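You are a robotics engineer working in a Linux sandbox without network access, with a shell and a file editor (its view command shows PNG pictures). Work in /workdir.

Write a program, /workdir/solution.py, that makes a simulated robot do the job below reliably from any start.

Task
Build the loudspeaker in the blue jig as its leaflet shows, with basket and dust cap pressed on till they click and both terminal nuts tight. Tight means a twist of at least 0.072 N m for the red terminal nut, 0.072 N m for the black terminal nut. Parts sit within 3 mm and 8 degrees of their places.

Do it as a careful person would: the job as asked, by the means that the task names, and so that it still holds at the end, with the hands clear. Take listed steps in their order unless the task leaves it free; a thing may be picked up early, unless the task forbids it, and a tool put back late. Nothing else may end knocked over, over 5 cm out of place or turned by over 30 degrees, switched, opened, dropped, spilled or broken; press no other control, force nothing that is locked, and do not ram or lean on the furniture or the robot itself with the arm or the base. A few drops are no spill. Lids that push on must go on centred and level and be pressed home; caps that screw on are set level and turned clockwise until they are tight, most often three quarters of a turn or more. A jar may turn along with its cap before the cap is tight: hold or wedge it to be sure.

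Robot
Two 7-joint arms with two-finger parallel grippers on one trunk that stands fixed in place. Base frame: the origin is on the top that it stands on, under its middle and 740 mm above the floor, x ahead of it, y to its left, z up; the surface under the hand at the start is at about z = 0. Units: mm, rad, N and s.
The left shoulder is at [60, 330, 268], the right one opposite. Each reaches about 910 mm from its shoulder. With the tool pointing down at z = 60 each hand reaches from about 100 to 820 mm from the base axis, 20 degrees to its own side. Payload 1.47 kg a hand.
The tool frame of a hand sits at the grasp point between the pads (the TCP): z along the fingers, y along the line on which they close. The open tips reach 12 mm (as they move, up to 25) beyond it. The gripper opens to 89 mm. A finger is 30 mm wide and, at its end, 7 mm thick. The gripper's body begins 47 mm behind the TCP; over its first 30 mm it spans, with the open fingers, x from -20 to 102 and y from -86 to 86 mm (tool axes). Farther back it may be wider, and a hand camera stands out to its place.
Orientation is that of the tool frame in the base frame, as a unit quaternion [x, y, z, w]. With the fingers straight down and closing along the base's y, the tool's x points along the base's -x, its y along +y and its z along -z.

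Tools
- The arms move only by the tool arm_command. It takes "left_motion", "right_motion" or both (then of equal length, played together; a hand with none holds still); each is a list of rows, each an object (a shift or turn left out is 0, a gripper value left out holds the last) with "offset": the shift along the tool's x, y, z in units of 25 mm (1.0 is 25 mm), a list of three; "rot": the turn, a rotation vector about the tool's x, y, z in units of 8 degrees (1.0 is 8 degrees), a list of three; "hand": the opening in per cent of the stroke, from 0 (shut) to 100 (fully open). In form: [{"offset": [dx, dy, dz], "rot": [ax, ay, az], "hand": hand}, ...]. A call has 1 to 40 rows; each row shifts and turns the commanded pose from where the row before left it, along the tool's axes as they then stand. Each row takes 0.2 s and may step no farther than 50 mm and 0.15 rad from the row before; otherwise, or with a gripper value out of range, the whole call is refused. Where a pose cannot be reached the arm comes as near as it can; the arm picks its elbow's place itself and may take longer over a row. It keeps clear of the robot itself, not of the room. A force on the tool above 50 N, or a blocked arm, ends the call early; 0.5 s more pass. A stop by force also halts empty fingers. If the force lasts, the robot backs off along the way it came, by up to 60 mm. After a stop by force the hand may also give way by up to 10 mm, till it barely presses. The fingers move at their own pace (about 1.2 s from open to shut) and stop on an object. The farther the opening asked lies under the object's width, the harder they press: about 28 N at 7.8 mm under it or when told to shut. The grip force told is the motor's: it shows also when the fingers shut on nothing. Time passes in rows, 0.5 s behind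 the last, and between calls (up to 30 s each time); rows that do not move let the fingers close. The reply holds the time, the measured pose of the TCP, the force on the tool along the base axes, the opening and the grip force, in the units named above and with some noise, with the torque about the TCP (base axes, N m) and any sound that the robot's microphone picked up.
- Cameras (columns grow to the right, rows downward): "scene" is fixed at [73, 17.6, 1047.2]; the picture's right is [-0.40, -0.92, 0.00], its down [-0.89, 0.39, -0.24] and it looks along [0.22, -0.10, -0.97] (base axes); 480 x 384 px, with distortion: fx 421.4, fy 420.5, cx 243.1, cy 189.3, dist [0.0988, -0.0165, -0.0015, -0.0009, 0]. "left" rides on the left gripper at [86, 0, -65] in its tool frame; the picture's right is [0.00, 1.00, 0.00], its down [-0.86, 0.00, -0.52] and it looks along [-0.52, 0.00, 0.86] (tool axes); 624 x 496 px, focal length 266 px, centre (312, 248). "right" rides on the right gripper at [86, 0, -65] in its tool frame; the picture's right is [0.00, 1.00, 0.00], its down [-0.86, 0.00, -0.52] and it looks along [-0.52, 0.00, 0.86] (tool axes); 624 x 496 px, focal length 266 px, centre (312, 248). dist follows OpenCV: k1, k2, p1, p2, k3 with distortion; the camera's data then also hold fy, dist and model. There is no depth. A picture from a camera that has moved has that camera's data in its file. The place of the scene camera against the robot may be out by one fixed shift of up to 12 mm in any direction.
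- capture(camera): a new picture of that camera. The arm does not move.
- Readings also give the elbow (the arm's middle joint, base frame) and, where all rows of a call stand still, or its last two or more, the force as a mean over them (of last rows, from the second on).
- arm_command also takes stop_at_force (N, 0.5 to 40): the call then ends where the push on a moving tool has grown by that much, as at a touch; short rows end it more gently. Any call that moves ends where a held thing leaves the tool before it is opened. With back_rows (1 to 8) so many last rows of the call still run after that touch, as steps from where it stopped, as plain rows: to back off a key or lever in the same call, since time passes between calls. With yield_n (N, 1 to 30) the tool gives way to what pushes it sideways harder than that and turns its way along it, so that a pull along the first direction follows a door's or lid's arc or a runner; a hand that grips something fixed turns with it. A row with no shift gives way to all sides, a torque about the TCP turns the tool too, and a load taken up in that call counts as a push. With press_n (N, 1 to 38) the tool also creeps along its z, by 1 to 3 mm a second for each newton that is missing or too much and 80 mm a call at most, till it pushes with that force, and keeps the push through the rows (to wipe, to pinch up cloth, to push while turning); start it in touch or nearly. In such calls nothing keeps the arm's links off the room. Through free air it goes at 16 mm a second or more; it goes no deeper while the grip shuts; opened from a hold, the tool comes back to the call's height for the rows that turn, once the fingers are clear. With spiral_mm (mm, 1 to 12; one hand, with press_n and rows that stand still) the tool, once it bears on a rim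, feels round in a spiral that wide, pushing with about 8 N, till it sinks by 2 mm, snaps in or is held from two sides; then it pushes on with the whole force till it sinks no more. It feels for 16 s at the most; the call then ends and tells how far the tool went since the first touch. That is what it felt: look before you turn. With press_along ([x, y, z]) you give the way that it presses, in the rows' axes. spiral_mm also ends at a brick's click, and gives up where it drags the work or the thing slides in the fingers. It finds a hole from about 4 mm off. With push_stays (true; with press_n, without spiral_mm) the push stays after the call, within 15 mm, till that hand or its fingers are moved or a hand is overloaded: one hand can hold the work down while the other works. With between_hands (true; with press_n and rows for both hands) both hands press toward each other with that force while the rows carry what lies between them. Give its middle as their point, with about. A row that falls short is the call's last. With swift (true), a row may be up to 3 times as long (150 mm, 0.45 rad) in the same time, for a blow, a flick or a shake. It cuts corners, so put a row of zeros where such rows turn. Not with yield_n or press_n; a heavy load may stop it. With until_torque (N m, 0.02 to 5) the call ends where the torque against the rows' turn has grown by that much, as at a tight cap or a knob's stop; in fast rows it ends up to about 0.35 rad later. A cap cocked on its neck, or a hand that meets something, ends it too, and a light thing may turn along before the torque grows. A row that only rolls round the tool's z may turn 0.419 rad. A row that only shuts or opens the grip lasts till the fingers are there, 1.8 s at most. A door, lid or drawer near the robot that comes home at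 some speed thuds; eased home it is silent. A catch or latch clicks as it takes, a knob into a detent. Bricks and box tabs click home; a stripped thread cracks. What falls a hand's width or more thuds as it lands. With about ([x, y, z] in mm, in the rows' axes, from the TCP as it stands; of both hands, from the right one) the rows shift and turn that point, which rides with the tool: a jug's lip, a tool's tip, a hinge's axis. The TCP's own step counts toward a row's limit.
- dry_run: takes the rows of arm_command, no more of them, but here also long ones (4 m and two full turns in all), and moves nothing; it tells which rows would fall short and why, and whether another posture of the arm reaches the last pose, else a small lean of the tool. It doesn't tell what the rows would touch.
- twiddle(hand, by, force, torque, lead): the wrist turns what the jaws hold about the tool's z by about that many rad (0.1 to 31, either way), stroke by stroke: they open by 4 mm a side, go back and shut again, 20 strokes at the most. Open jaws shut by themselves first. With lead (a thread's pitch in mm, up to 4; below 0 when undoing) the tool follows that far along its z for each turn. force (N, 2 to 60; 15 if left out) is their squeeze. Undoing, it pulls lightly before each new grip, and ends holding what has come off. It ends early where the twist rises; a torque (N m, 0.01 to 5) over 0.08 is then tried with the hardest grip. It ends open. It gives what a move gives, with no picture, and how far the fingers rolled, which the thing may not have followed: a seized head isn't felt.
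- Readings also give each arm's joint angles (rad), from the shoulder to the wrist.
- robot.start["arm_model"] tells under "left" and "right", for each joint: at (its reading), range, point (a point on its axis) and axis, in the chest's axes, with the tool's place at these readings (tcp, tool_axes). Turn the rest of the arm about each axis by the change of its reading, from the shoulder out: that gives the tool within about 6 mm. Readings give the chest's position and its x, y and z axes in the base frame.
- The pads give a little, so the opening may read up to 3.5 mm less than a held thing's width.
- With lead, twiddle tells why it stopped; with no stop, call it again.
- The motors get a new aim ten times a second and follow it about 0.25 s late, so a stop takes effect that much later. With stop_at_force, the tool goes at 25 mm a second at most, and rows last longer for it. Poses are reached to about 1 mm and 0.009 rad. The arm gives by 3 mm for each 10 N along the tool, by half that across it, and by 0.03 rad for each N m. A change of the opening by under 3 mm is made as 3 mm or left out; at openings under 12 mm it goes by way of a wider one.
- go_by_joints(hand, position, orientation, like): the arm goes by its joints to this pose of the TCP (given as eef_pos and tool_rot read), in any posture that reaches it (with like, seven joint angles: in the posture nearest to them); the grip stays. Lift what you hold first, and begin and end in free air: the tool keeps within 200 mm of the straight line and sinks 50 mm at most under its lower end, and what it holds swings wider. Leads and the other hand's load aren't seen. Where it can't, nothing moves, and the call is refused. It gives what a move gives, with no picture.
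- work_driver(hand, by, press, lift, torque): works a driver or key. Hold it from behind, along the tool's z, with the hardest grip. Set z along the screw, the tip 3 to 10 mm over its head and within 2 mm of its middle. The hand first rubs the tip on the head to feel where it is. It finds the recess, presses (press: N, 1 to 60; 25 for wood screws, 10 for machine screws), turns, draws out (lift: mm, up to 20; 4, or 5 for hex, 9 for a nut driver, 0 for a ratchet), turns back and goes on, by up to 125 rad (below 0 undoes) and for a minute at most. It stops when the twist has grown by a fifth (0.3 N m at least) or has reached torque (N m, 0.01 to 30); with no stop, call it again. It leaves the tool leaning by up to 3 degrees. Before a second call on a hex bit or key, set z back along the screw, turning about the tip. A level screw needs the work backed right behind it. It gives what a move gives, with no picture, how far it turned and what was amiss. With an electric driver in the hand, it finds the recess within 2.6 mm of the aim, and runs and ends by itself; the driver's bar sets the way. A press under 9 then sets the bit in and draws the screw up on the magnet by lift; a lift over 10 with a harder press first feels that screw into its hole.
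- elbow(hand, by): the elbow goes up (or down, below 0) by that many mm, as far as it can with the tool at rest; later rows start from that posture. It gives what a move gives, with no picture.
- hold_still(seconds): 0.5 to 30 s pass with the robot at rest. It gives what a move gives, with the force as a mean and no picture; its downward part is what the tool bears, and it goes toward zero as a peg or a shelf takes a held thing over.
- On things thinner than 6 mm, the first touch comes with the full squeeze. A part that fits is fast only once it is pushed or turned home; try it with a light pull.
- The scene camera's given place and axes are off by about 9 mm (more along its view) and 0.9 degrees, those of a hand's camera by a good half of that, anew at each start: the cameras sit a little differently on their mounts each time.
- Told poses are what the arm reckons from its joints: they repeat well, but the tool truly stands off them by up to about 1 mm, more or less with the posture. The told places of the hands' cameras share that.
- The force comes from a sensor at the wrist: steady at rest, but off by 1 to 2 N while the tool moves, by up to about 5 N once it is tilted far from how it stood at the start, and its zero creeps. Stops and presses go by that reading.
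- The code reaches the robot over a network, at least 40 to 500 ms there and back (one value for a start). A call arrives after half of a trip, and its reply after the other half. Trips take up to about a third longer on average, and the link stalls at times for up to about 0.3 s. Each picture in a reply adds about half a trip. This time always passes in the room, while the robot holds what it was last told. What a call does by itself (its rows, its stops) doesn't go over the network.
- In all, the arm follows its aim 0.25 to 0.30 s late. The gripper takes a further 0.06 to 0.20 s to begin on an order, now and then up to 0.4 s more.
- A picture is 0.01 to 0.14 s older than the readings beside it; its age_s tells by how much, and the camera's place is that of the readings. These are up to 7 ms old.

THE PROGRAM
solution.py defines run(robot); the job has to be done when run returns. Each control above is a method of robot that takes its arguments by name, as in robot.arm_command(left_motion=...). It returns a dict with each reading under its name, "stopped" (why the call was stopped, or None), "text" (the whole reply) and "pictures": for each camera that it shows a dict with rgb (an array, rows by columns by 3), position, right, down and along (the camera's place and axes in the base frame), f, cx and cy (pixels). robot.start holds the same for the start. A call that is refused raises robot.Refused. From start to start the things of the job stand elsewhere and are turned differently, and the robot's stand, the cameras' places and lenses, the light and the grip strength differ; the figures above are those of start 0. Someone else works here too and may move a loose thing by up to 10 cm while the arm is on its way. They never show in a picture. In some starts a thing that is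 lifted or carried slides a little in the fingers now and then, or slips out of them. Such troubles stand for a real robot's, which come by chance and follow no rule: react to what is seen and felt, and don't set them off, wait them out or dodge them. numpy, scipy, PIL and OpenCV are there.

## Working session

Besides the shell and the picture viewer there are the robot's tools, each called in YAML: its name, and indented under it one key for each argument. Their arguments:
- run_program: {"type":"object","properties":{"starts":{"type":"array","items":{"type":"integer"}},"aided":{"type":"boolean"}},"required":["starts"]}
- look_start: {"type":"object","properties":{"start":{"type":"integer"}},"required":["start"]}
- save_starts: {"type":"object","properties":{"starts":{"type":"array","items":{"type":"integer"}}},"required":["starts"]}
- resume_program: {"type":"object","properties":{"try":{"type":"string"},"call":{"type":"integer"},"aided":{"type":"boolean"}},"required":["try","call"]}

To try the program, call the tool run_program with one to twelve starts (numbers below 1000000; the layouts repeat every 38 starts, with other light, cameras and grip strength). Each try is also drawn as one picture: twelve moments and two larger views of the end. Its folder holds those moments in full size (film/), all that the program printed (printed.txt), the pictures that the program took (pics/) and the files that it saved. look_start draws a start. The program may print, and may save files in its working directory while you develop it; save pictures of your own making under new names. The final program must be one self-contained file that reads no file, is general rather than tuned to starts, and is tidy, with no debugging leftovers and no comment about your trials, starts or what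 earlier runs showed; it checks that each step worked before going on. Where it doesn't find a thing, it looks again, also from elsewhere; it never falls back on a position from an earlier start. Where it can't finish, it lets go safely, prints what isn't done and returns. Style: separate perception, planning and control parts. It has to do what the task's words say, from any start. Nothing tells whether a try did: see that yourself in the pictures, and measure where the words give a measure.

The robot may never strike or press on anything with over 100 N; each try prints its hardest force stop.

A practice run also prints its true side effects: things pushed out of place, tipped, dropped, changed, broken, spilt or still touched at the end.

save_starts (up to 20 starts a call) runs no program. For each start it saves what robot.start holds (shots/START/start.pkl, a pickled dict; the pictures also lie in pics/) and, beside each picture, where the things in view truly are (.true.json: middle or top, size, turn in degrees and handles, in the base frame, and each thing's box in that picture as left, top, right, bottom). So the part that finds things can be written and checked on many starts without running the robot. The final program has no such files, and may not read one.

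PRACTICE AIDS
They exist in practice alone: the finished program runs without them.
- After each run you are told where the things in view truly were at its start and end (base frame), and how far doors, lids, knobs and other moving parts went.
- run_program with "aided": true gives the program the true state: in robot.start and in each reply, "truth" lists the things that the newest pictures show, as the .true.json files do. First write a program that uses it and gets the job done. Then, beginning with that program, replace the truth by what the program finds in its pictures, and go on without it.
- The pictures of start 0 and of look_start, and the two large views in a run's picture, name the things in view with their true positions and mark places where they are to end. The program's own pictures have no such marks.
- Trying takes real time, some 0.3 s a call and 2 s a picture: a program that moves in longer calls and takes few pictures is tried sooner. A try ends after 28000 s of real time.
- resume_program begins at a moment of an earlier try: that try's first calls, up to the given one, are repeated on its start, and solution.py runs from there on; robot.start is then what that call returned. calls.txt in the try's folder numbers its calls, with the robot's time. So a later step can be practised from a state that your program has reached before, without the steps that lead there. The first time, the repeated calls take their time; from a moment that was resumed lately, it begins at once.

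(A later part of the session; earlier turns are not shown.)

run_program:
  starts: [126,127,128,129,130,131,132,133,134,135,162]

```text
start 126: the program ran to its end; ended at 1674 s after 940 calls; force stops 0; side effects: none; picture: runs/049_start126/film.png
truly, at the start (base frame, mm): pole plate middle [125.0, -151.0, 11.0], turned 152.0 degrees; copper ring middle [474.0, -129.0, 3.0], turned 54.0 degrees; ring magnet middle [250.0, 117.0, 6.0], turned -113.0 degrees; top plate middle [374.0, -34.0, 6.0], turned -82.0 degrees; red terminal collar middle [486.0, -186.0, 4.0], turned -50.0 degrees; black terminal collar middle [240.0, -26.0, 4.0], turned 143.0 degrees; yellow spider middle [261.0, -247.0, 4.0], turned -170.0 degrees; speaker cone middle [360.0, -408.0, 24.0], turned 86.0 degrees; gasket segment middle [218.0, -469.0, 5.0], turned 67.0 degrees; gasket segment middle [312.0, -525.0, 5.0], turned -152.0 degrees; gasket segment middle [192.0, -343.0, 5.0], turned 23.0 degrees; speaker basket middle [449.0, 110.0, 29.0], turned 163.0 degrees; red terminal nut middle [322.0, -314.0, 6.0], turned -68.0 degrees; black terminal nut middle [436.0, -307.0, 6.0], turned -151.0 degrees; dust cap middle [454.0, -247.0, 7.0], turned -126.0 degrees; loudspeaker leaflet middle [649.0, -143.0, 133.0], turned -90.0 degrees
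truly, at the end (base frame, mm): copper ring middle [385.0, -184.0, 17.0], turned 61.0 degrees; ring magnet middle [385.0, -184.0, 17.0], turned -136.0 degrees; top plate middle [385.0, -183.0, 26.0], turned -95.0 degrees; red terminal collar middle [307.0, -167.0, 71.0], turned -134.0 degrees; black terminal collar middle [308.0, -203.0, 71.0], turned 87.0 degrees; yellow spider middle [385.0, -184.0, 44.0], turned -131.0 degrees; speaker cone middle [385.0, -184.0, 47.0], turned 124.0 degrees; gasket segment middle [386.0, -234.0, 73.0], turned -179.0 degrees; gasket segment middle [335.0, -183.0, 73.0], turned 90.0 degrees; gasket segment middle [385.0, -133.0, 73.0], turned 1.0 degrees; gasket segment middle [435.0, -182.0, 73.0], turned 91.0 degrees; speaker basket middle [372.0, -184.0, 57.0], turned -88.0 degrees; red terminal nut middle [307.0, -168.0, 81.0], turned -44.0 degrees; black terminal nut middle [308.0, -204.0, 81.0], turned -172.0 degrees; dust cap middle [385.0, -184.0, 66.0], turned -159.0 degrees; loudspeaker leaflet middle [649.0, -143.0, 133.0], turned -90.0 degrees
Trouble: the fingers do not hold the pole plate.
The ring magnet has slid in the fingers.
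Trouble: stopped in row 7 (right hand): the held thing left the tool.
Drawing the gasket segment into the open.
Trouble: stopped (right hand): the held thing left the tool.
The loudspeaker is built.
cpu 244

start 127: the program ran to its end; ended at 1583 s after 871 calls; force stops 0; side effects: none; picture: runs/049_start127/film.png
truly, at the start (base frame, mm): pole plate middle [135.0, -163.0, 11.0], turned 159.0 degrees; copper ring middle [512.0, -13.0, 3.0], turned 87.0 degrees; ring magnet middle [339.0, 206.0, 6.0], turned -79.0 degrees; top plate middle [201.0, 145.0, 6.0], turned -164.0 degrees; red terminal collar middle [315.0, -30.0, 4.0], turned 23.0 degrees; black terminal collar middle [243.0, -81.0, 4.0], turned -92.0 degrees; yellow spider middle [452.0, -36.0, 4.0], turned -87.0 degrees; speaker cone middle [229.0, -378.0, 24.0], turned 85.0 degrees; gasket segment middle [492.0, -245.0, 5.0], turned 106.0 degrees; gasket segment middle [208.0, -277.0, 5.0], turned -33.0 degrees; gasket segment middle [375.0, -361.0, 5.0], turned -77.0 degrees; gasket segment middle [493.0, -151.0, 5.0], turned 39.0 degrees; speaker basket middle [434.0, 87.0, 29.0], turned -85.0 degrees; red terminal nut middle [269.0, 75.0, 6.0], turned 61.0 degrees; black terminal nut middle [283.0, -232.0, 6.0], turned 38.0 degrees; dust cap middle [435.0, -278.0, 7.0], turned -23.0 degrees
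truly, at the end (base frame, mm): pole plate middle [385.0, -135.0, 17.0], turned 68.0 degrees; copper ring middle [385.0, -135.0, 17.0], turned 71.0 degrees; ring magnet middle [385.0, -135.0, 17.0], turned 41.0 degrees; top plate middle [386.0, -136.0, 26.0], turned 150.0 degrees; red terminal collar middle [308.0, -116.0, 71.0], turned -12.0 degrees; black terminal collar middle [308.0, -152.0, 71.0], turned -154.0 degrees; yellow spider middle [386.0, -136.0, 44.0], turned -58.0 degrees; speaker cone middle [386.0, -135.0, 47.0], turned 115.0 degrees; gasket segment middle [435.0, -136.0, 73.0], turned -91.0 degrees; gasket segment middle [385.0, -186.0, 73.0], turned 179.0 degrees; gasket segment middle [335.0, -135.0, 73.0], turned 90.0 degrees; gasket segment middle [386.0, -86.0, 73.0], turned -1.0 degrees; speaker basket middle [373.0, -136.0, 57.0], turned -91.0 degrees; red terminal nut middle [308.0, -116.0, 81.0], turned -35.0 degrees; black terminal nut middle [307.0, -152.0, 81.0], turned 76.0 degrees; dust cap middle [386.0, -135.0, 68.0], turned 37.0 degrees
The ring magnet has slid in the fingers.
Trouble: stopped in row 6 (right hand): the held thing left the tool.
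The gasket segment has slid in the fingers.
Trouble: stopped in row 5 (right hand): the held thing left the tool.
Trouble: stopped in row 6 (right hand): the held thing left the tool.
The loudspeaker is built.
cpu 179

start 128: the program ran to its end; ended at 1713 s after 925 calls; force stops 0; side effects: none; picture: runs/049_start128/film.png
truly, at the start (base frame, mm): pole plate middle [191.0, -289.0, 11.0], turned 21.0 degrees; copper ring middle [404.0, -20.0, 3.0], turned -27.0 degrees; ring magnet middle [254.0, -187.0, 6.0], turned -145.0 degrees; top plate middle [206.0, -543.0, 6.0], turned -12.0 degrees; red terminal collar middle [306.0, -577.0, 4.0], turned -126.0 degrees; black terminal collar middle [369.0, -284.0, 4.0], turned -121.0 degrees; yellow spider middle [70.0, -532.0, 4.0], turned 25.0 degrees; speaker cone middle [365.0, -342.0, 30.0], turned 111.0 degrees; gasket segment middle [2.0, -450.0, 5.0], turned 155.0 degrees; gasket segment middle [352.0, -644.0, 5.0], turned -77.0 degrees; gasket segment middle [363.0, -502.0, 5.0], turned -2.0 degrees; gasket segment middle [441.0, -371.0, 5.0], turned -62.0 degrees; speaker basket middle [400.0, -188.0, 29.0], turned -92.0 degrees; red terminal nut middle [109.0, -448.0, 6.0], turned 146.0 degrees; black terminal nut middle [275.0, -504.0, 6.0], turned -154.0 degrees; dust cap middle [215.0, -609.0, 7.0], turned -17.0 degrees
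truly, at the end (base frame, mm): copper ring middle [336.0, -386.0, 17.0], turned -73.0 degrees; ring magnet middle [335.0, -386.0, 17.0], turned 165.0 degrees; red terminal collar middle [258.0, -367.0, 71.0], turned 6.0 degrees; black terminal collar middle [257.0, -403.0, 71.0], turned -120.0 degrees; speaker cone middle [335.0, -386.0, 47.0], turned 101.0 degrees; gasket segment middle [285.0, -385.0, 73.0], turned 88.0 degrees; gasket segment middle [336.0, -337.0, 73.0], turned -1.0 degrees; gasket segment middle [334.0, -436.0, 73.0], turned 179.0 degrees; gasket segment middle [384.0, -387.0, 73.0], turned -91.0 degrees; speaker basket middle [322.0, -386.0, 57.0], turned -91.0 degrees; red terminal nut middle [257.0, -367.0, 81.0], turned -117.0 degrees; black terminal nut middle [256.0, -403.0, 81.0], turned -151.0 degrees; dust cap middle [335.0, -386.0, 66.0], turned 11.0 degrees; loudspeaker leaflet middle [589.0, -385.0, 133.0], turned -90.0 degrees; two-way speaker leaflet middle [589.0, 340.0, 133.0], turned -90.0 degrees; cone stand middle [440.0, -630.0, 12.0], turned -90.0 degrees
Moving the cone out of the way.
Trouble: stopped in row 6 (right hand): the held thing left the tool.
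Drawing the gasket segment into the open.
Drawing the gasket segment into the open.
The loudspeaker is built.
cpu 270

start 129: the program ran to its end; ended at 749 s after 428 calls; force stops 1, the hardest at 50 N; side effects: none; picture: runs/049_start129/film.png
truly, at the start (base frame, mm): pole plate middle [365.0, -309.0, 11.0], turned 97.0 degrees; copper ring middle [143.0, -458.0, 3.0], turned 156.0 degrees; ring magnet middle [195.0, -319.0, 6.0], turned 139.0 degrees; top plate middle [217.0, -181.0, 6.0], turned 134.0 degrees; red terminal collar middle [459.0, -345.0, 4.0], turned 133.0 degrees; black terminal collar middle [364.0, -752.0, 4.0], turned 1.0 degrees; yellow spider middle [226.0, -501.0, 4.0], turned -90.0 degrees; speaker cone middle [308.0, -670.0, 25.0], turned -149.0 degrees; gasket segment middle [178.0, -604.0, 5.0], turned -109.0 degrees; gasket segment middle [57.0, -576.0, 5.0], turned -169.0 degrees; gasket segment middle [462.0, -435.0, 5.0], turned -95.0 degrees; gasket segment middle [422.0, -689.0, 5.0], turned 85.0 degrees; speaker basket middle [394.0, -129.0, 29.0], turned -125.0 degrees; red terminal nut middle [321.0, -553.0, 6.0], turned 64.0 degrees; black terminal nut middle [292.0, -635.0, 6.0], turned 67.0 degrees; dust cap middle [418.0, -543.0, 7.0], turned 121.0 degrees
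truly, at the end (base frame, mm): pole plate middle [385.0, -435.0, 17.0], turned 61.0 degrees; copper ring middle [385.0, -435.0, 17.0], turned -139.0 degrees; ring magnet middle [384.0, -435.0, 17.0], turned -110.0 degrees; top plate middle [388.0, -418.0, 34.0], turned 65.0 degrees; red terminal collar middle [299.0, -418.0, 58.0], turned -175.0 degrees; black terminal collar middle [310.0, -450.0, 73.0], turned 34.0 degrees; yellow spider middle [226.0, -501.0, 4.0], turned -90.0 degrees; speaker cone middle [308.0, -670.0, 25.0], turned -149.0 degrees; gasket segment middle [178.0, -604.0, 5.0], turned -109.0 degrees; gasket segment middle [57.0, -576.0, 5.0], turned -169.0 degrees; gasket segment middle [462.0, -435.0, 5.0], turned -95.0 degrees; gasket segment middle [422.0, -689.0, 5.0], turned 85.0 degrees; speaker basket middle [368.0, -413.0, 61.0], turned -69.0 degrees; red terminal nut middle [295.0, -414.0, 71.0], turned -14.0 degrees; black terminal nut middle [292.0, -635.0, 6.0], turned 67.0 degrees; dust cap middle [418.0, -543.0, 7.0], turned 121.0 degrees
Trouble: stopped in row 4 (right hand): the force on the tool changed by as much as was asked.
Giving up: the work no longer sits in the jig.
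Not done: basket, red nut, black nut, spider, cone, dust cap, gasket segment, gasket segment, gasket segment, gasket segment
cpu 116

start 130: the program ran to its end; ended at 1690 s after 930 calls; force stops 0; side effects: none; picture: runs/049_start130/film.png
truly, at the start (base frame, mm): pole plate middle [485.0, -144.0, 11.0], turned -102.0 degrees; copper ring middle [174.0, -259.0, 3.0], turned 103.0 degrees; ring magnet middle [212.0, -52.0, 6.0], turned 124.0 degrees; top plate middle [304.0, -103.0, 6.0], turned 102.0 degrees; red terminal collar middle [319.0, -571.0, 4.0], turned 1.0 degrees; black terminal collar middle [508.0, -334.0, 4.0], turned -103.0 degrees; yellow spider middle [171.0, -165.0, 4.0], turned -2.0 degrees; speaker cone middle [197.0, -473.0, 24.0], turned -142.0 degrees; gasket segment middle [319.0, -505.0, 5.0], turned 61.0 degrees; gasket segment middle [447.0, -377.0, 5.0], turned 81.0 degrees; gasket segment middle [333.0, -376.0, 5.0], turned 64.0 degrees; speaker basket middle [443.0, 8.0, 29.0], turned 162.0 degrees; red terminal nut middle [470.0, -220.0, 6.0], turned 26.0 degrees; black terminal nut middle [179.0, -333.0, 6.0], turned 52.0 degrees; dust cap middle [385.0, -142.0, 7.0], turned -62.0 degrees; cone stand middle [490.0, -480.0, 12.0], turned -90.0 degrees
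truly, at the end (base frame, mm): pole plate middle [385.0, -235.0, 17.0], turned -103.0 degrees; ring magnet middle [386.0, -235.0, 17.0], turned 62.0 degrees; top plate middle [386.0, -236.0, 26.0], turned 85.0 degrees; red terminal collar middle [308.0, -215.0, 71.0], turned 148.0 degrees; black terminal collar middle [308.0, -252.0, 71.0], turned -35.0 degrees; speaker cone middle [386.0, -236.0, 47.0], turned -138.0 degrees; gasket segment middle [335.0, -235.0, 73.0], turned 89.0 degrees; gasket segment middle [436.0, -236.0, 73.0], turned -91.0 degrees; gasket segment middle [386.0, -186.0, 73.0], turned -1.0 degrees; gasket segment middle [385.0, -286.0, 73.0], turned 180.0 degrees; speaker basket middle [373.0, -235.0, 57.0], turned -91.0 degrees; red terminal nut middle [308.0, -216.0, 81.0], turned 80.0 degrees; black terminal nut middle [307.0, -252.0, 81.0], turned 13.0 degrees; dust cap middle [386.0, -236.0, 68.0], turned -78.0 degrees; two-way speaker leaflet middle [639.0, 490.0, 133.0], turned -90.0 degrees; loudspeaker leaflet middle [649.0, -308.0, 133.0], turned -90.0 degrees
Drawing the red collar into the open.
The spider has slid in the fingers.
Drawing the gasket segment into the open.
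The loudspeaker is built.
cpu 304

start 131: the program ran to its end; ended at 1566 s after 862 calls; force stops 0; side effects: none; picture: runs/049_start131/film.png
truly, at the start (base frame, mm): pole plate middle [146.0, -30.0, 11.0], turned 148.0 degrees; copper ring middle [270.0, 68.0, 3.0], turned -55.0 degrees; ring magnet middle [264.0, 231.0, 6.0], turned 74.0 degrees; top plate middle [226.0, -155.0, 6.0], turned 45.0 degrees; red terminal collar middle [234.0, -269.0, 4.0], turned -67.0 degrees; black terminal collar middle [428.0, -444.0, 4.0], turned 148.0 degrees; yellow spider middle [451.0, -44.0, 4.0], turned -126.0 degrees; speaker cone middle [278.0, -434.0, 24.0], turned -105.0 degrees; gasket segment middle [148.0, -243.0, 5.0], turned -137.0 degrees; gasket segment middle [373.0, -258.0, 5.0], turned -51.0 degrees; gasket segment middle [182.0, -342.0, 5.0], turned -146.0 degrees; gasket segment middle [208.0, -433.0, 5.0], turned 148.0 degrees; speaker basket middle [388.0, 91.0, 29.0], turned 95.0 degrees; red terminal nut middle [312.0, -327.0, 6.0], turned 17.0 degrees; black terminal nut middle [284.0, -259.0, 6.0], turned -35.0 degrees; dust cap middle [453.0, -235.0, 7.0], turned 67.0 degrees
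truly, at the end (base frame, mm): yellow spider middle [385.0, -136.0, 44.0], turned -96.0 degrees; speaker cone middle [385.0, -136.0, 47.0], turned -71.0 degrees; gasket segment middle [336.0, -136.0, 73.0], turned 90.0 degrees; gasket segment middle [385.0, -86.0, 73.0], turned -1.0 degrees; gasket segment middle [434.0, -136.0, 73.0], turned -90.0 degrees; gasket segment middle [386.0, -186.0, 73.0], turned -179.0 degrees; speaker basket middle [372.0, -136.0, 57.0], turned -90.0 degrees; red terminal nut middle [307.0, -118.0, 81.0], turned 24.0 degrees; black terminal nut middle [307.0, -154.0, 81.0], turned -15.0 degrees; dust cap middle [385.0, -135.0, 68.0], turned 80.0 degrees; loudspeaker leaflet middle [634.0, -115.0, 133.0], turned -92.0 degrees; two-way speaker leaflet middle [638.0, 590.0, 133.0], turned -90.0 degrees; cone stand middle [490.0, -380.0, 12.0], turned -90.0 degrees; damping block middle [490.0, 470.0, 15.0], turned -90.0 degrees; damping block middle [490.0, 400.0, 15.0], turned -90.0 degrees; port tube middle [510.0, 330.0, 24.0], turned -90.0 degrees
The gasket segment has slid in the fingers.
Drawing the gasket segment into the open.
The loudspeaker is built.
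cpu 182

start 132: the program ran to its end; ended at 1456 s after 841 calls; force stops 0; side effects: none; picture: runs/049_start132/film.png
truly, at the start (base frame, mm): pole plate middle [167.0, 25.0, 11.0], turned -144.0 degrees; copper ring middle [100.0, -170.0, 3.0], turned 75.0 degrees; ring magnet middle [301.0, 82.0, 6.0], turned 123.0 degrees; top plate middle [392.0, -56.0, 6.0], turned 114.0 degrees; red terminal collar middle [460.0, -349.0, 4.0], turned 14.0 degrees; black terminal collar middle [557.0, -487.0, 4.0], turned -44.0 degrees; yellow spider middle [417.0, -152.0, 4.0], turned 83.0 degrees; speaker cone middle [324.0, -391.0, 24.0], turned 167.0 degrees; gasket segment middle [270.0, -540.0, 5.0], turned -37.0 degrees; gasket segment middle [181.0, -207.0, 5.0], turned 62.0 degrees; gasket segment middle [212.0, -361.0, 5.0], turned -119.0 degrees; gasket segment middle [412.0, -525.0, 5.0], turned 92.0 degrees; speaker basket middle [500.0, 92.0, 29.0], turned 103.0 degrees; red terminal nut middle [319.0, -143.0, 6.0], turned 153.0 degrees; black terminal nut middle [208.0, -87.0, 6.0], turned -21.0 degrees; dust cap middle [506.0, -206.0, 7.0], turned 108.0 degrees
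truly, at the end (base frame, mm): pole plate middle [385.0, -236.0, 17.0], turned 143.0 degrees; ring magnet middle [385.0, -236.0, 17.0], turned 50.0 degrees; top plate middle [385.0, -236.0, 26.0], turned 82.0 degrees; red terminal collar middle [308.0, -216.0, 71.0], turned -34.0 degrees; yellow spider middle [385.0, -236.0, 44.0], turned 112.0 degrees; speaker cone middle [385.0, -236.0, 47.0], turned -171.0 degrees; gasket segment middle [334.0, -236.0, 73.0], turned 89.0 degrees; gasket segment middle [385.0, -187.0, 73.0], turned 0.0 degrees; gasket segment middle [384.0, -286.0, 73.0], turned 179.0 degrees; gasket segment middle [435.0, -237.0, 73.0], turned -90.0 degrees; speaker basket middle [372.0, -236.0, 57.0], turned -92.0 degrees; red terminal nut middle [307.0, -216.0, 81.0], turned 156.0 degrees; black terminal nut middle [306.0, -252.0, 81.0], turned -60.0 degrees; dust cap middle [385.0, -236.0, 68.0], turned 62.0 degrees; loudspeaker leaflet middle [639.0, -235.0, 133.0], turned -90.0 degrees; two-way speaker leaflet middle [639.0, 490.0, 133.0], turned -90.0 degrees
Trouble: the fingers do not hold the copper ring.
Trouble: stopped in row 6 (right hand): the held thing left the tool.
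The cone has slid in the fingers.
The gasket segment has slid in the fingers.
Drawing the gasket segment into the open.
The loudspeaker is built.
cpu 217

start 133: the program ran to its end; ended at 1399 s after 796 calls; force stops 0; side effects: none; picture: runs/049_start133/film.png
truly, at the start (base frame, mm): pole plate middle [476.0, -373.0, 11.0], turned 129.0 degrees; copper ring middle [242.0, -185.0, 3.0], turned -52.0 degrees; ring magnet middle [200.0, -287.0, 6.0], turned -158.0 degrees; top plate middle [121.0, -150.0, 6.0], turned -24.0 degrees; red terminal collar middle [479.0, -541.0, 4.0], turned -93.0 degrees; black terminal collar middle [378.0, -642.0, 4.0], turned -137.0 degrees; yellow spider middle [358.0, -581.0, 4.0], turned 6.0 degrees; speaker cone middle [162.0, -557.0, 24.0], turned -118.0 degrees; gasket segment middle [377.0, -704.0, 5.0], turned -15.0 degrees; gasket segment middle [267.0, -720.0, 5.0], turned 84.0 degrees; gasket segment middle [163.0, -455.0, 5.0], turned 145.0 degrees; gasket segment middle [193.0, -719.0, 5.0], turned 115.0 degrees; speaker basket middle [417.0, -108.0, 29.0], turned 87.0 degrees; red terminal nut middle [361.0, -256.0, 6.0], turned -157.0 degrees; black terminal nut middle [289.0, -274.0, 6.0], turned -113.0 degrees; dust cap middle [379.0, -320.0, 7.0], turned -151.0 degrees
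truly, at the end (base frame, mm): pole plate middle [385.0, -435.0, 17.0], turned 115.0 degrees; copper ring middle [385.0, -436.0, 17.0], turned -111.0 degrees; ring magnet middle [385.0, -436.0, 17.0], turned -80.0 degrees; top plate middle [385.0, -436.0, 26.0], turned 170.0 degrees; red terminal collar middle [307.0, -416.0, 71.0], turned -153.0 degrees; yellow spider middle [384.0, -437.0, 44.0], turned -11.0 degrees; speaker cone middle [385.0, -436.0, 47.0], turned -80.0 degrees; gasket segment middle [335.0, -436.0, 73.0], turned 89.0 degrees; gasket segment middle [434.0, -437.0, 73.0], turned -91.0 degrees; gasket segment middle [383.0, -486.0, 73.0], turned 179.0 degrees; gasket segment middle [385.0, -387.0, 73.0], turned -1.0 degrees; speaker basket middle [372.0, -436.0, 57.0], turned -92.0 degrees; red terminal nut middle [307.0, -416.0, 81.0], turned -138.0 degrees; black terminal nut middle [306.0, -452.0, 81.0], turned -94.0 degrees; dust cap middle [385.0, -436.0, 68.0], turned 149.0 degrees; loudspeaker leaflet middle [645.0, -445.0, 133.0], turned -91.0 degrees
Drawing the gasket segment into the open.
The gasket segment has slid in the fingers.
The loudspeaker is built.
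cpu 163

start 134: the program ran to its end; ended at 1388 s after 701 calls; force stops 0; side effects: none; picture: runs/049_start134/film.png
truly, at the start (base frame, mm): pole plate middle [427.0, 238.0, 11.0], turned -88.0 degrees; copper ring middle [342.0, -231.0, 3.0], turned 24.0 degrees; ring magnet middle [247.0, 163.0, 6.0], turned 42.0 degrees; top plate middle [247.0, -37.0, 6.0], turned -21.0 degrees; red terminal collar middle [266.0, -105.0, 4.0], turned -25.0 degrees; yellow spider middle [492.0, -260.0, 4.0], turned -59.0 degrees; speaker cone middle [451.0, -137.0, 24.0], turned 26.0 degrees; gasket segment middle [246.0, -447.0, 5.0], turned 161.0 degrees; gasket segment middle [331.0, -306.0, 5.0], turned -61.0 degrees; gasket segment middle [240.0, -337.0, 5.0], turned 27.0 degrees; gasket segment middle [346.0, -424.0, 5.0], turned -109.0 degrees; speaker basket middle [393.0, 71.0, 29.0], turned -99.0 degrees; black terminal nut middle [510.0, -11.0, 6.0], turned 39.0 degrees; dust cap middle [343.0, -41.0, 7.0], turned -138.0 degrees; cone stand middle [490.0, -380.0, 12.0], turned -90.0 degrees; loudspeaker leaflet middle [647.0, -68.0, 133.0], turned -90.0 degrees
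truly, at the end (base frame, mm): pole plate middle [386.0, -135.0, 17.0], turned -147.0 degrees; copper ring middle [386.0, -135.0, 17.0], turned -50.0 degrees; ring magnet middle [385.0, -135.0, 17.0], turned 13.0 degrees; top plate middle [385.0, -135.0, 26.0], turned -51.0 degrees; red terminal collar middle [266.0, -105.0, 4.0], turned -25.0 degrees; black terminal collar middle [321.0, -411.0, 8.0], turned 107.0 degrees; yellow spider middle [492.0, -260.0, 4.0], turned -59.0 degrees; speaker cone middle [161.0, 63.0, 24.0], turned 81.0 degrees; gasket segment middle [246.0, -447.0, 5.0], turned 161.0 degrees; gasket segment middle [331.0, -306.0, 5.0], turned -61.0 degrees; gasket segment middle [240.0, -337.0, 5.0], turned 27.0 degrees; gasket segment middle [346.0, -424.0, 5.0], turned -109.0 degrees; speaker basket middle [372.0, -135.0, 57.0], turned -90.0 degrees; red terminal nut middle [484.0, -163.0, 6.0], turned -142.0 degrees; black terminal nut middle [510.0, -11.0, 6.0], turned 39.0 degrees; dust cap middle [343.0, -41.0, 7.0], turned -138.0 degrees
Moving the cone out of the way.
Trouble: the fingers do not hold the black collar.
Drawing the black collar into the open.
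Trouble: the hand fell short.
Trouble: there is no way to take the black collar.
Drawing the black collar into the open.
Trouble: the hand fell short.
Trouble: there is no way to take the black collar.
Drawing the black collar into the open.
Trouble: the hand fell short.
Trouble: there is no way to take the black collar.
Drawing the black collar into the open.
Trouble: there is no way to take the black collar.
Drawing the black collar into the open.
Trouble: there is no way to take the black collar.
Drawing the black collar into the open.
Drawing the black collar into the open.
Trouble: the black collar is not where it was.
Trouble: the black collar is not where it was.
Trouble: the black collar is not where it was.
Giving up: too many tries failed.
Not done: black collar, red collar, red nut, black nut, spider, cone, dust cap, gasket segment, gasket segment, gasket segment, gasket segment
cpu 633

start 135: the program ran to its end; ended at 262 s after 117 calls; force stops 0; side effects: none; picture: runs/049_start135/film.png
truly, at the start (base frame, mm): pole plate middle [179.0, -192.0, 11.0], turned 34.0 degrees; copper ring middle [311.0, -322.0, 3.0], turned 9.0 degrees; ring magnet middle [297.0, -22.0, 6.0], turned -114.0 degrees; top plate middle [373.0, 76.0, 6.0], turned 114.0 degrees; red terminal collar middle [368.0, -328.0, 4.0], turned 5.0 degrees; black terminal collar middle [271.0, -122.0, 4.0], turned -50.0 degrees; yellow spider middle [443.0, -393.0, 4.0], turned 101.0 degrees; speaker cone middle [395.0, -222.0, 30.0], turned -90.0 degrees; gasket segment middle [336.0, -459.0, 5.0], turned -79.0 degrees; gasket segment middle [506.0, -291.0, 5.0], turned 74.0 degrees; gasket segment middle [204.0, -404.0, 5.0], turned -60.0 degrees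; speaker basket middle [536.0, 77.0, 29.0], turned -167.0 degrees; red terminal nut middle [256.0, -308.0, 6.0], turned 106.0 degrees; black terminal nut middle [207.0, -312.0, 6.0], turned -84.0 degrees; dust cap middle [192.0, -506.0, 7.0], turned -15.0 degrees; port tube middle [510.0, 230.0, 24.0], turned -90.0 degrees
truly, at the end (base frame, mm): pole plate middle [179.0, -192.0, 11.0], turned 34.0 degrees; copper ring middle [311.0, -322.0, 3.0], turned 9.0 degrees; ring magnet middle [297.0, -22.0, 6.0], turned -114.0 degrees; top plate middle [373.0, 76.0, 6.0], turned 114.0 degrees; red terminal collar middle [368.0, -328.0, 4.0], turned 5.0 degrees; black terminal collar middle [271.0, -122.0, 4.0], turned -50.0 degrees; yellow spider middle [443.0, -393.0, 4.0], turned 101.0 degrees; speaker cone middle [395.0, -222.0, 30.0], turned -90.0 degrees; gasket segment middle [336.0, -459.0, 5.0], turned -79.0 degrees; gasket segment middle [506.0, -291.0, 5.0], turned 74.0 degrees; gasket segment middle [204.0, -404.0, 5.0], turned -60.0 degrees; speaker basket middle [536.0, 77.0, 29.0], turned -167.0 degrees; red terminal nut middle [256.0, -308.0, 6.0], turned 106.0 degrees; black terminal nut middle [207.0, -312.0, 6.0], turned -84.0 degrees; loudspeaker leaflet middle [648.0, -252.0, 133.0], turned -90.0 degrees; cone stand middle [490.0, -480.0, 12.0], turned -90.0 degrees
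Giving up: the jig was not found.
Not done: pole plate, copper ring, ring magnet, top plate, basket, black collar, red collar, red nut, black nut, spider, cone, dust cap, gasket segment, gasket segment, gasket segment, gasket segment
cpu 245

start 162: the program ran to its end; ended at 1693 s after 897 calls; force stops 0; side effects: none; picture: runs/049_start162/film.png
truly, at the start (base frame, mm): pole plate middle [253.0, -250.0, 11.0], turned 116.0 degrees; copper ring middle [286.0, -344.0, 3.0], turned -87.0 degrees; ring magnet middle [353.0, -280.0, 6.0], turned 99.0 degrees; top plate middle [146.0, -222.0, 6.0], turned 33.0 degrees; red terminal collar middle [434.0, -266.0, 4.0], turned 34.0 degrees; black terminal collar middle [345.0, -773.0, 4.0], turned 97.0 degrees; yellow spider middle [445.0, -587.0, 4.0], turned -148.0 degrees; speaker cone middle [328.0, -693.0, 33.0], turned 118.0 degrees; gasket segment middle [134.0, -456.0, 5.0], turned -26.0 degrees; gasket segment middle [114.0, -678.0, 5.0], turned -161.0 degrees; gasket segment middle [323.0, -688.0, 5.0], turned -92.0 degrees; gasket segment middle [538.0, -755.0, 5.0], turned 168.0 degrees; speaker basket middle [397.0, -100.0, 29.0], turned 89.0 degrees; red terminal nut middle [104.0, -547.0, 6.0], turned -134.0 degrees; black terminal nut middle [238.0, -397.0, 6.0], turned 103.0 degrees; dust cap middle [501.0, -458.0, 7.0], turned -101.0 degrees
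truly, at the end (base frame, mm): pole plate middle [384.0, -435.0, 17.0], turned 162.0 degrees; copper ring middle [385.0, -435.0, 17.0], turned -99.0 degrees; ring magnet middle [385.0, -435.0, 17.0], turned 64.0 degrees; red terminal collar middle [306.0, -417.0, 71.0], turned 93.0 degrees; speaker cone middle [384.0, -435.0, 47.0], turned 158.0 degrees; gasket segment middle [385.0, -386.0, 73.0], turned 0.0 degrees; gasket segment middle [335.0, -436.0, 73.0], turned 91.0 degrees; gasket segment middle [385.0, -485.0, 73.0], turned -180.0 degrees; gasket segment middle [435.0, -435.0, 73.0], turned -90.0 degrees; speaker basket middle [371.0, -435.0, 57.0], turned -90.0 degrees; red terminal nut middle [306.0, -418.0, 81.0], turned -139.0 degrees; black terminal nut middle [307.0, -454.0, 81.0], turned -130.0 degrees; dust cap middle [384.0, -435.0, 66.0], turned -41.0 degrees; loudspeaker leaflet middle [637.0, -366.0, 133.0], turned -91.0 degrees; cone stand middle [490.0, -680.0, 12.0], turned -90.0 degrees; two-way speaker leaflet middle [639.0, 290.0, 133.0], turned -90.0 degrees
Moving the cone out of the way.
Drawing the black collar into the open.
Drawing the black collar into the open.
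The gasket segment has slid in the fingers.
Drawing the gasket segment into the open.
The loudspeaker is built.
cpu 283
```

```bash
cd /workdir && ls && wc -l src/*.py && ls runs 2>/dev/null | tail -5; ls -d 049* 2>/dev/null | head -20
```

```text
__pycache__
dev
lg
mk.sh
pics
pr
runs
shots
solution.py
src
start0
v
   115 src/a_geometry.py
   295 src/b_models.py
   308 src/c_vision.py
   252 src/d_finding.py
   144 src/e_scene.py
   315 src/f_planning.py
   330 src/g_grasps.py
   157 src/h_arm.py
   126 src/i_looking.py
   242 src/j_handling.py
   280 src/k_task.py
  2564 total
049_start132
049_start133
049_start134
049_start135
049_start162
```

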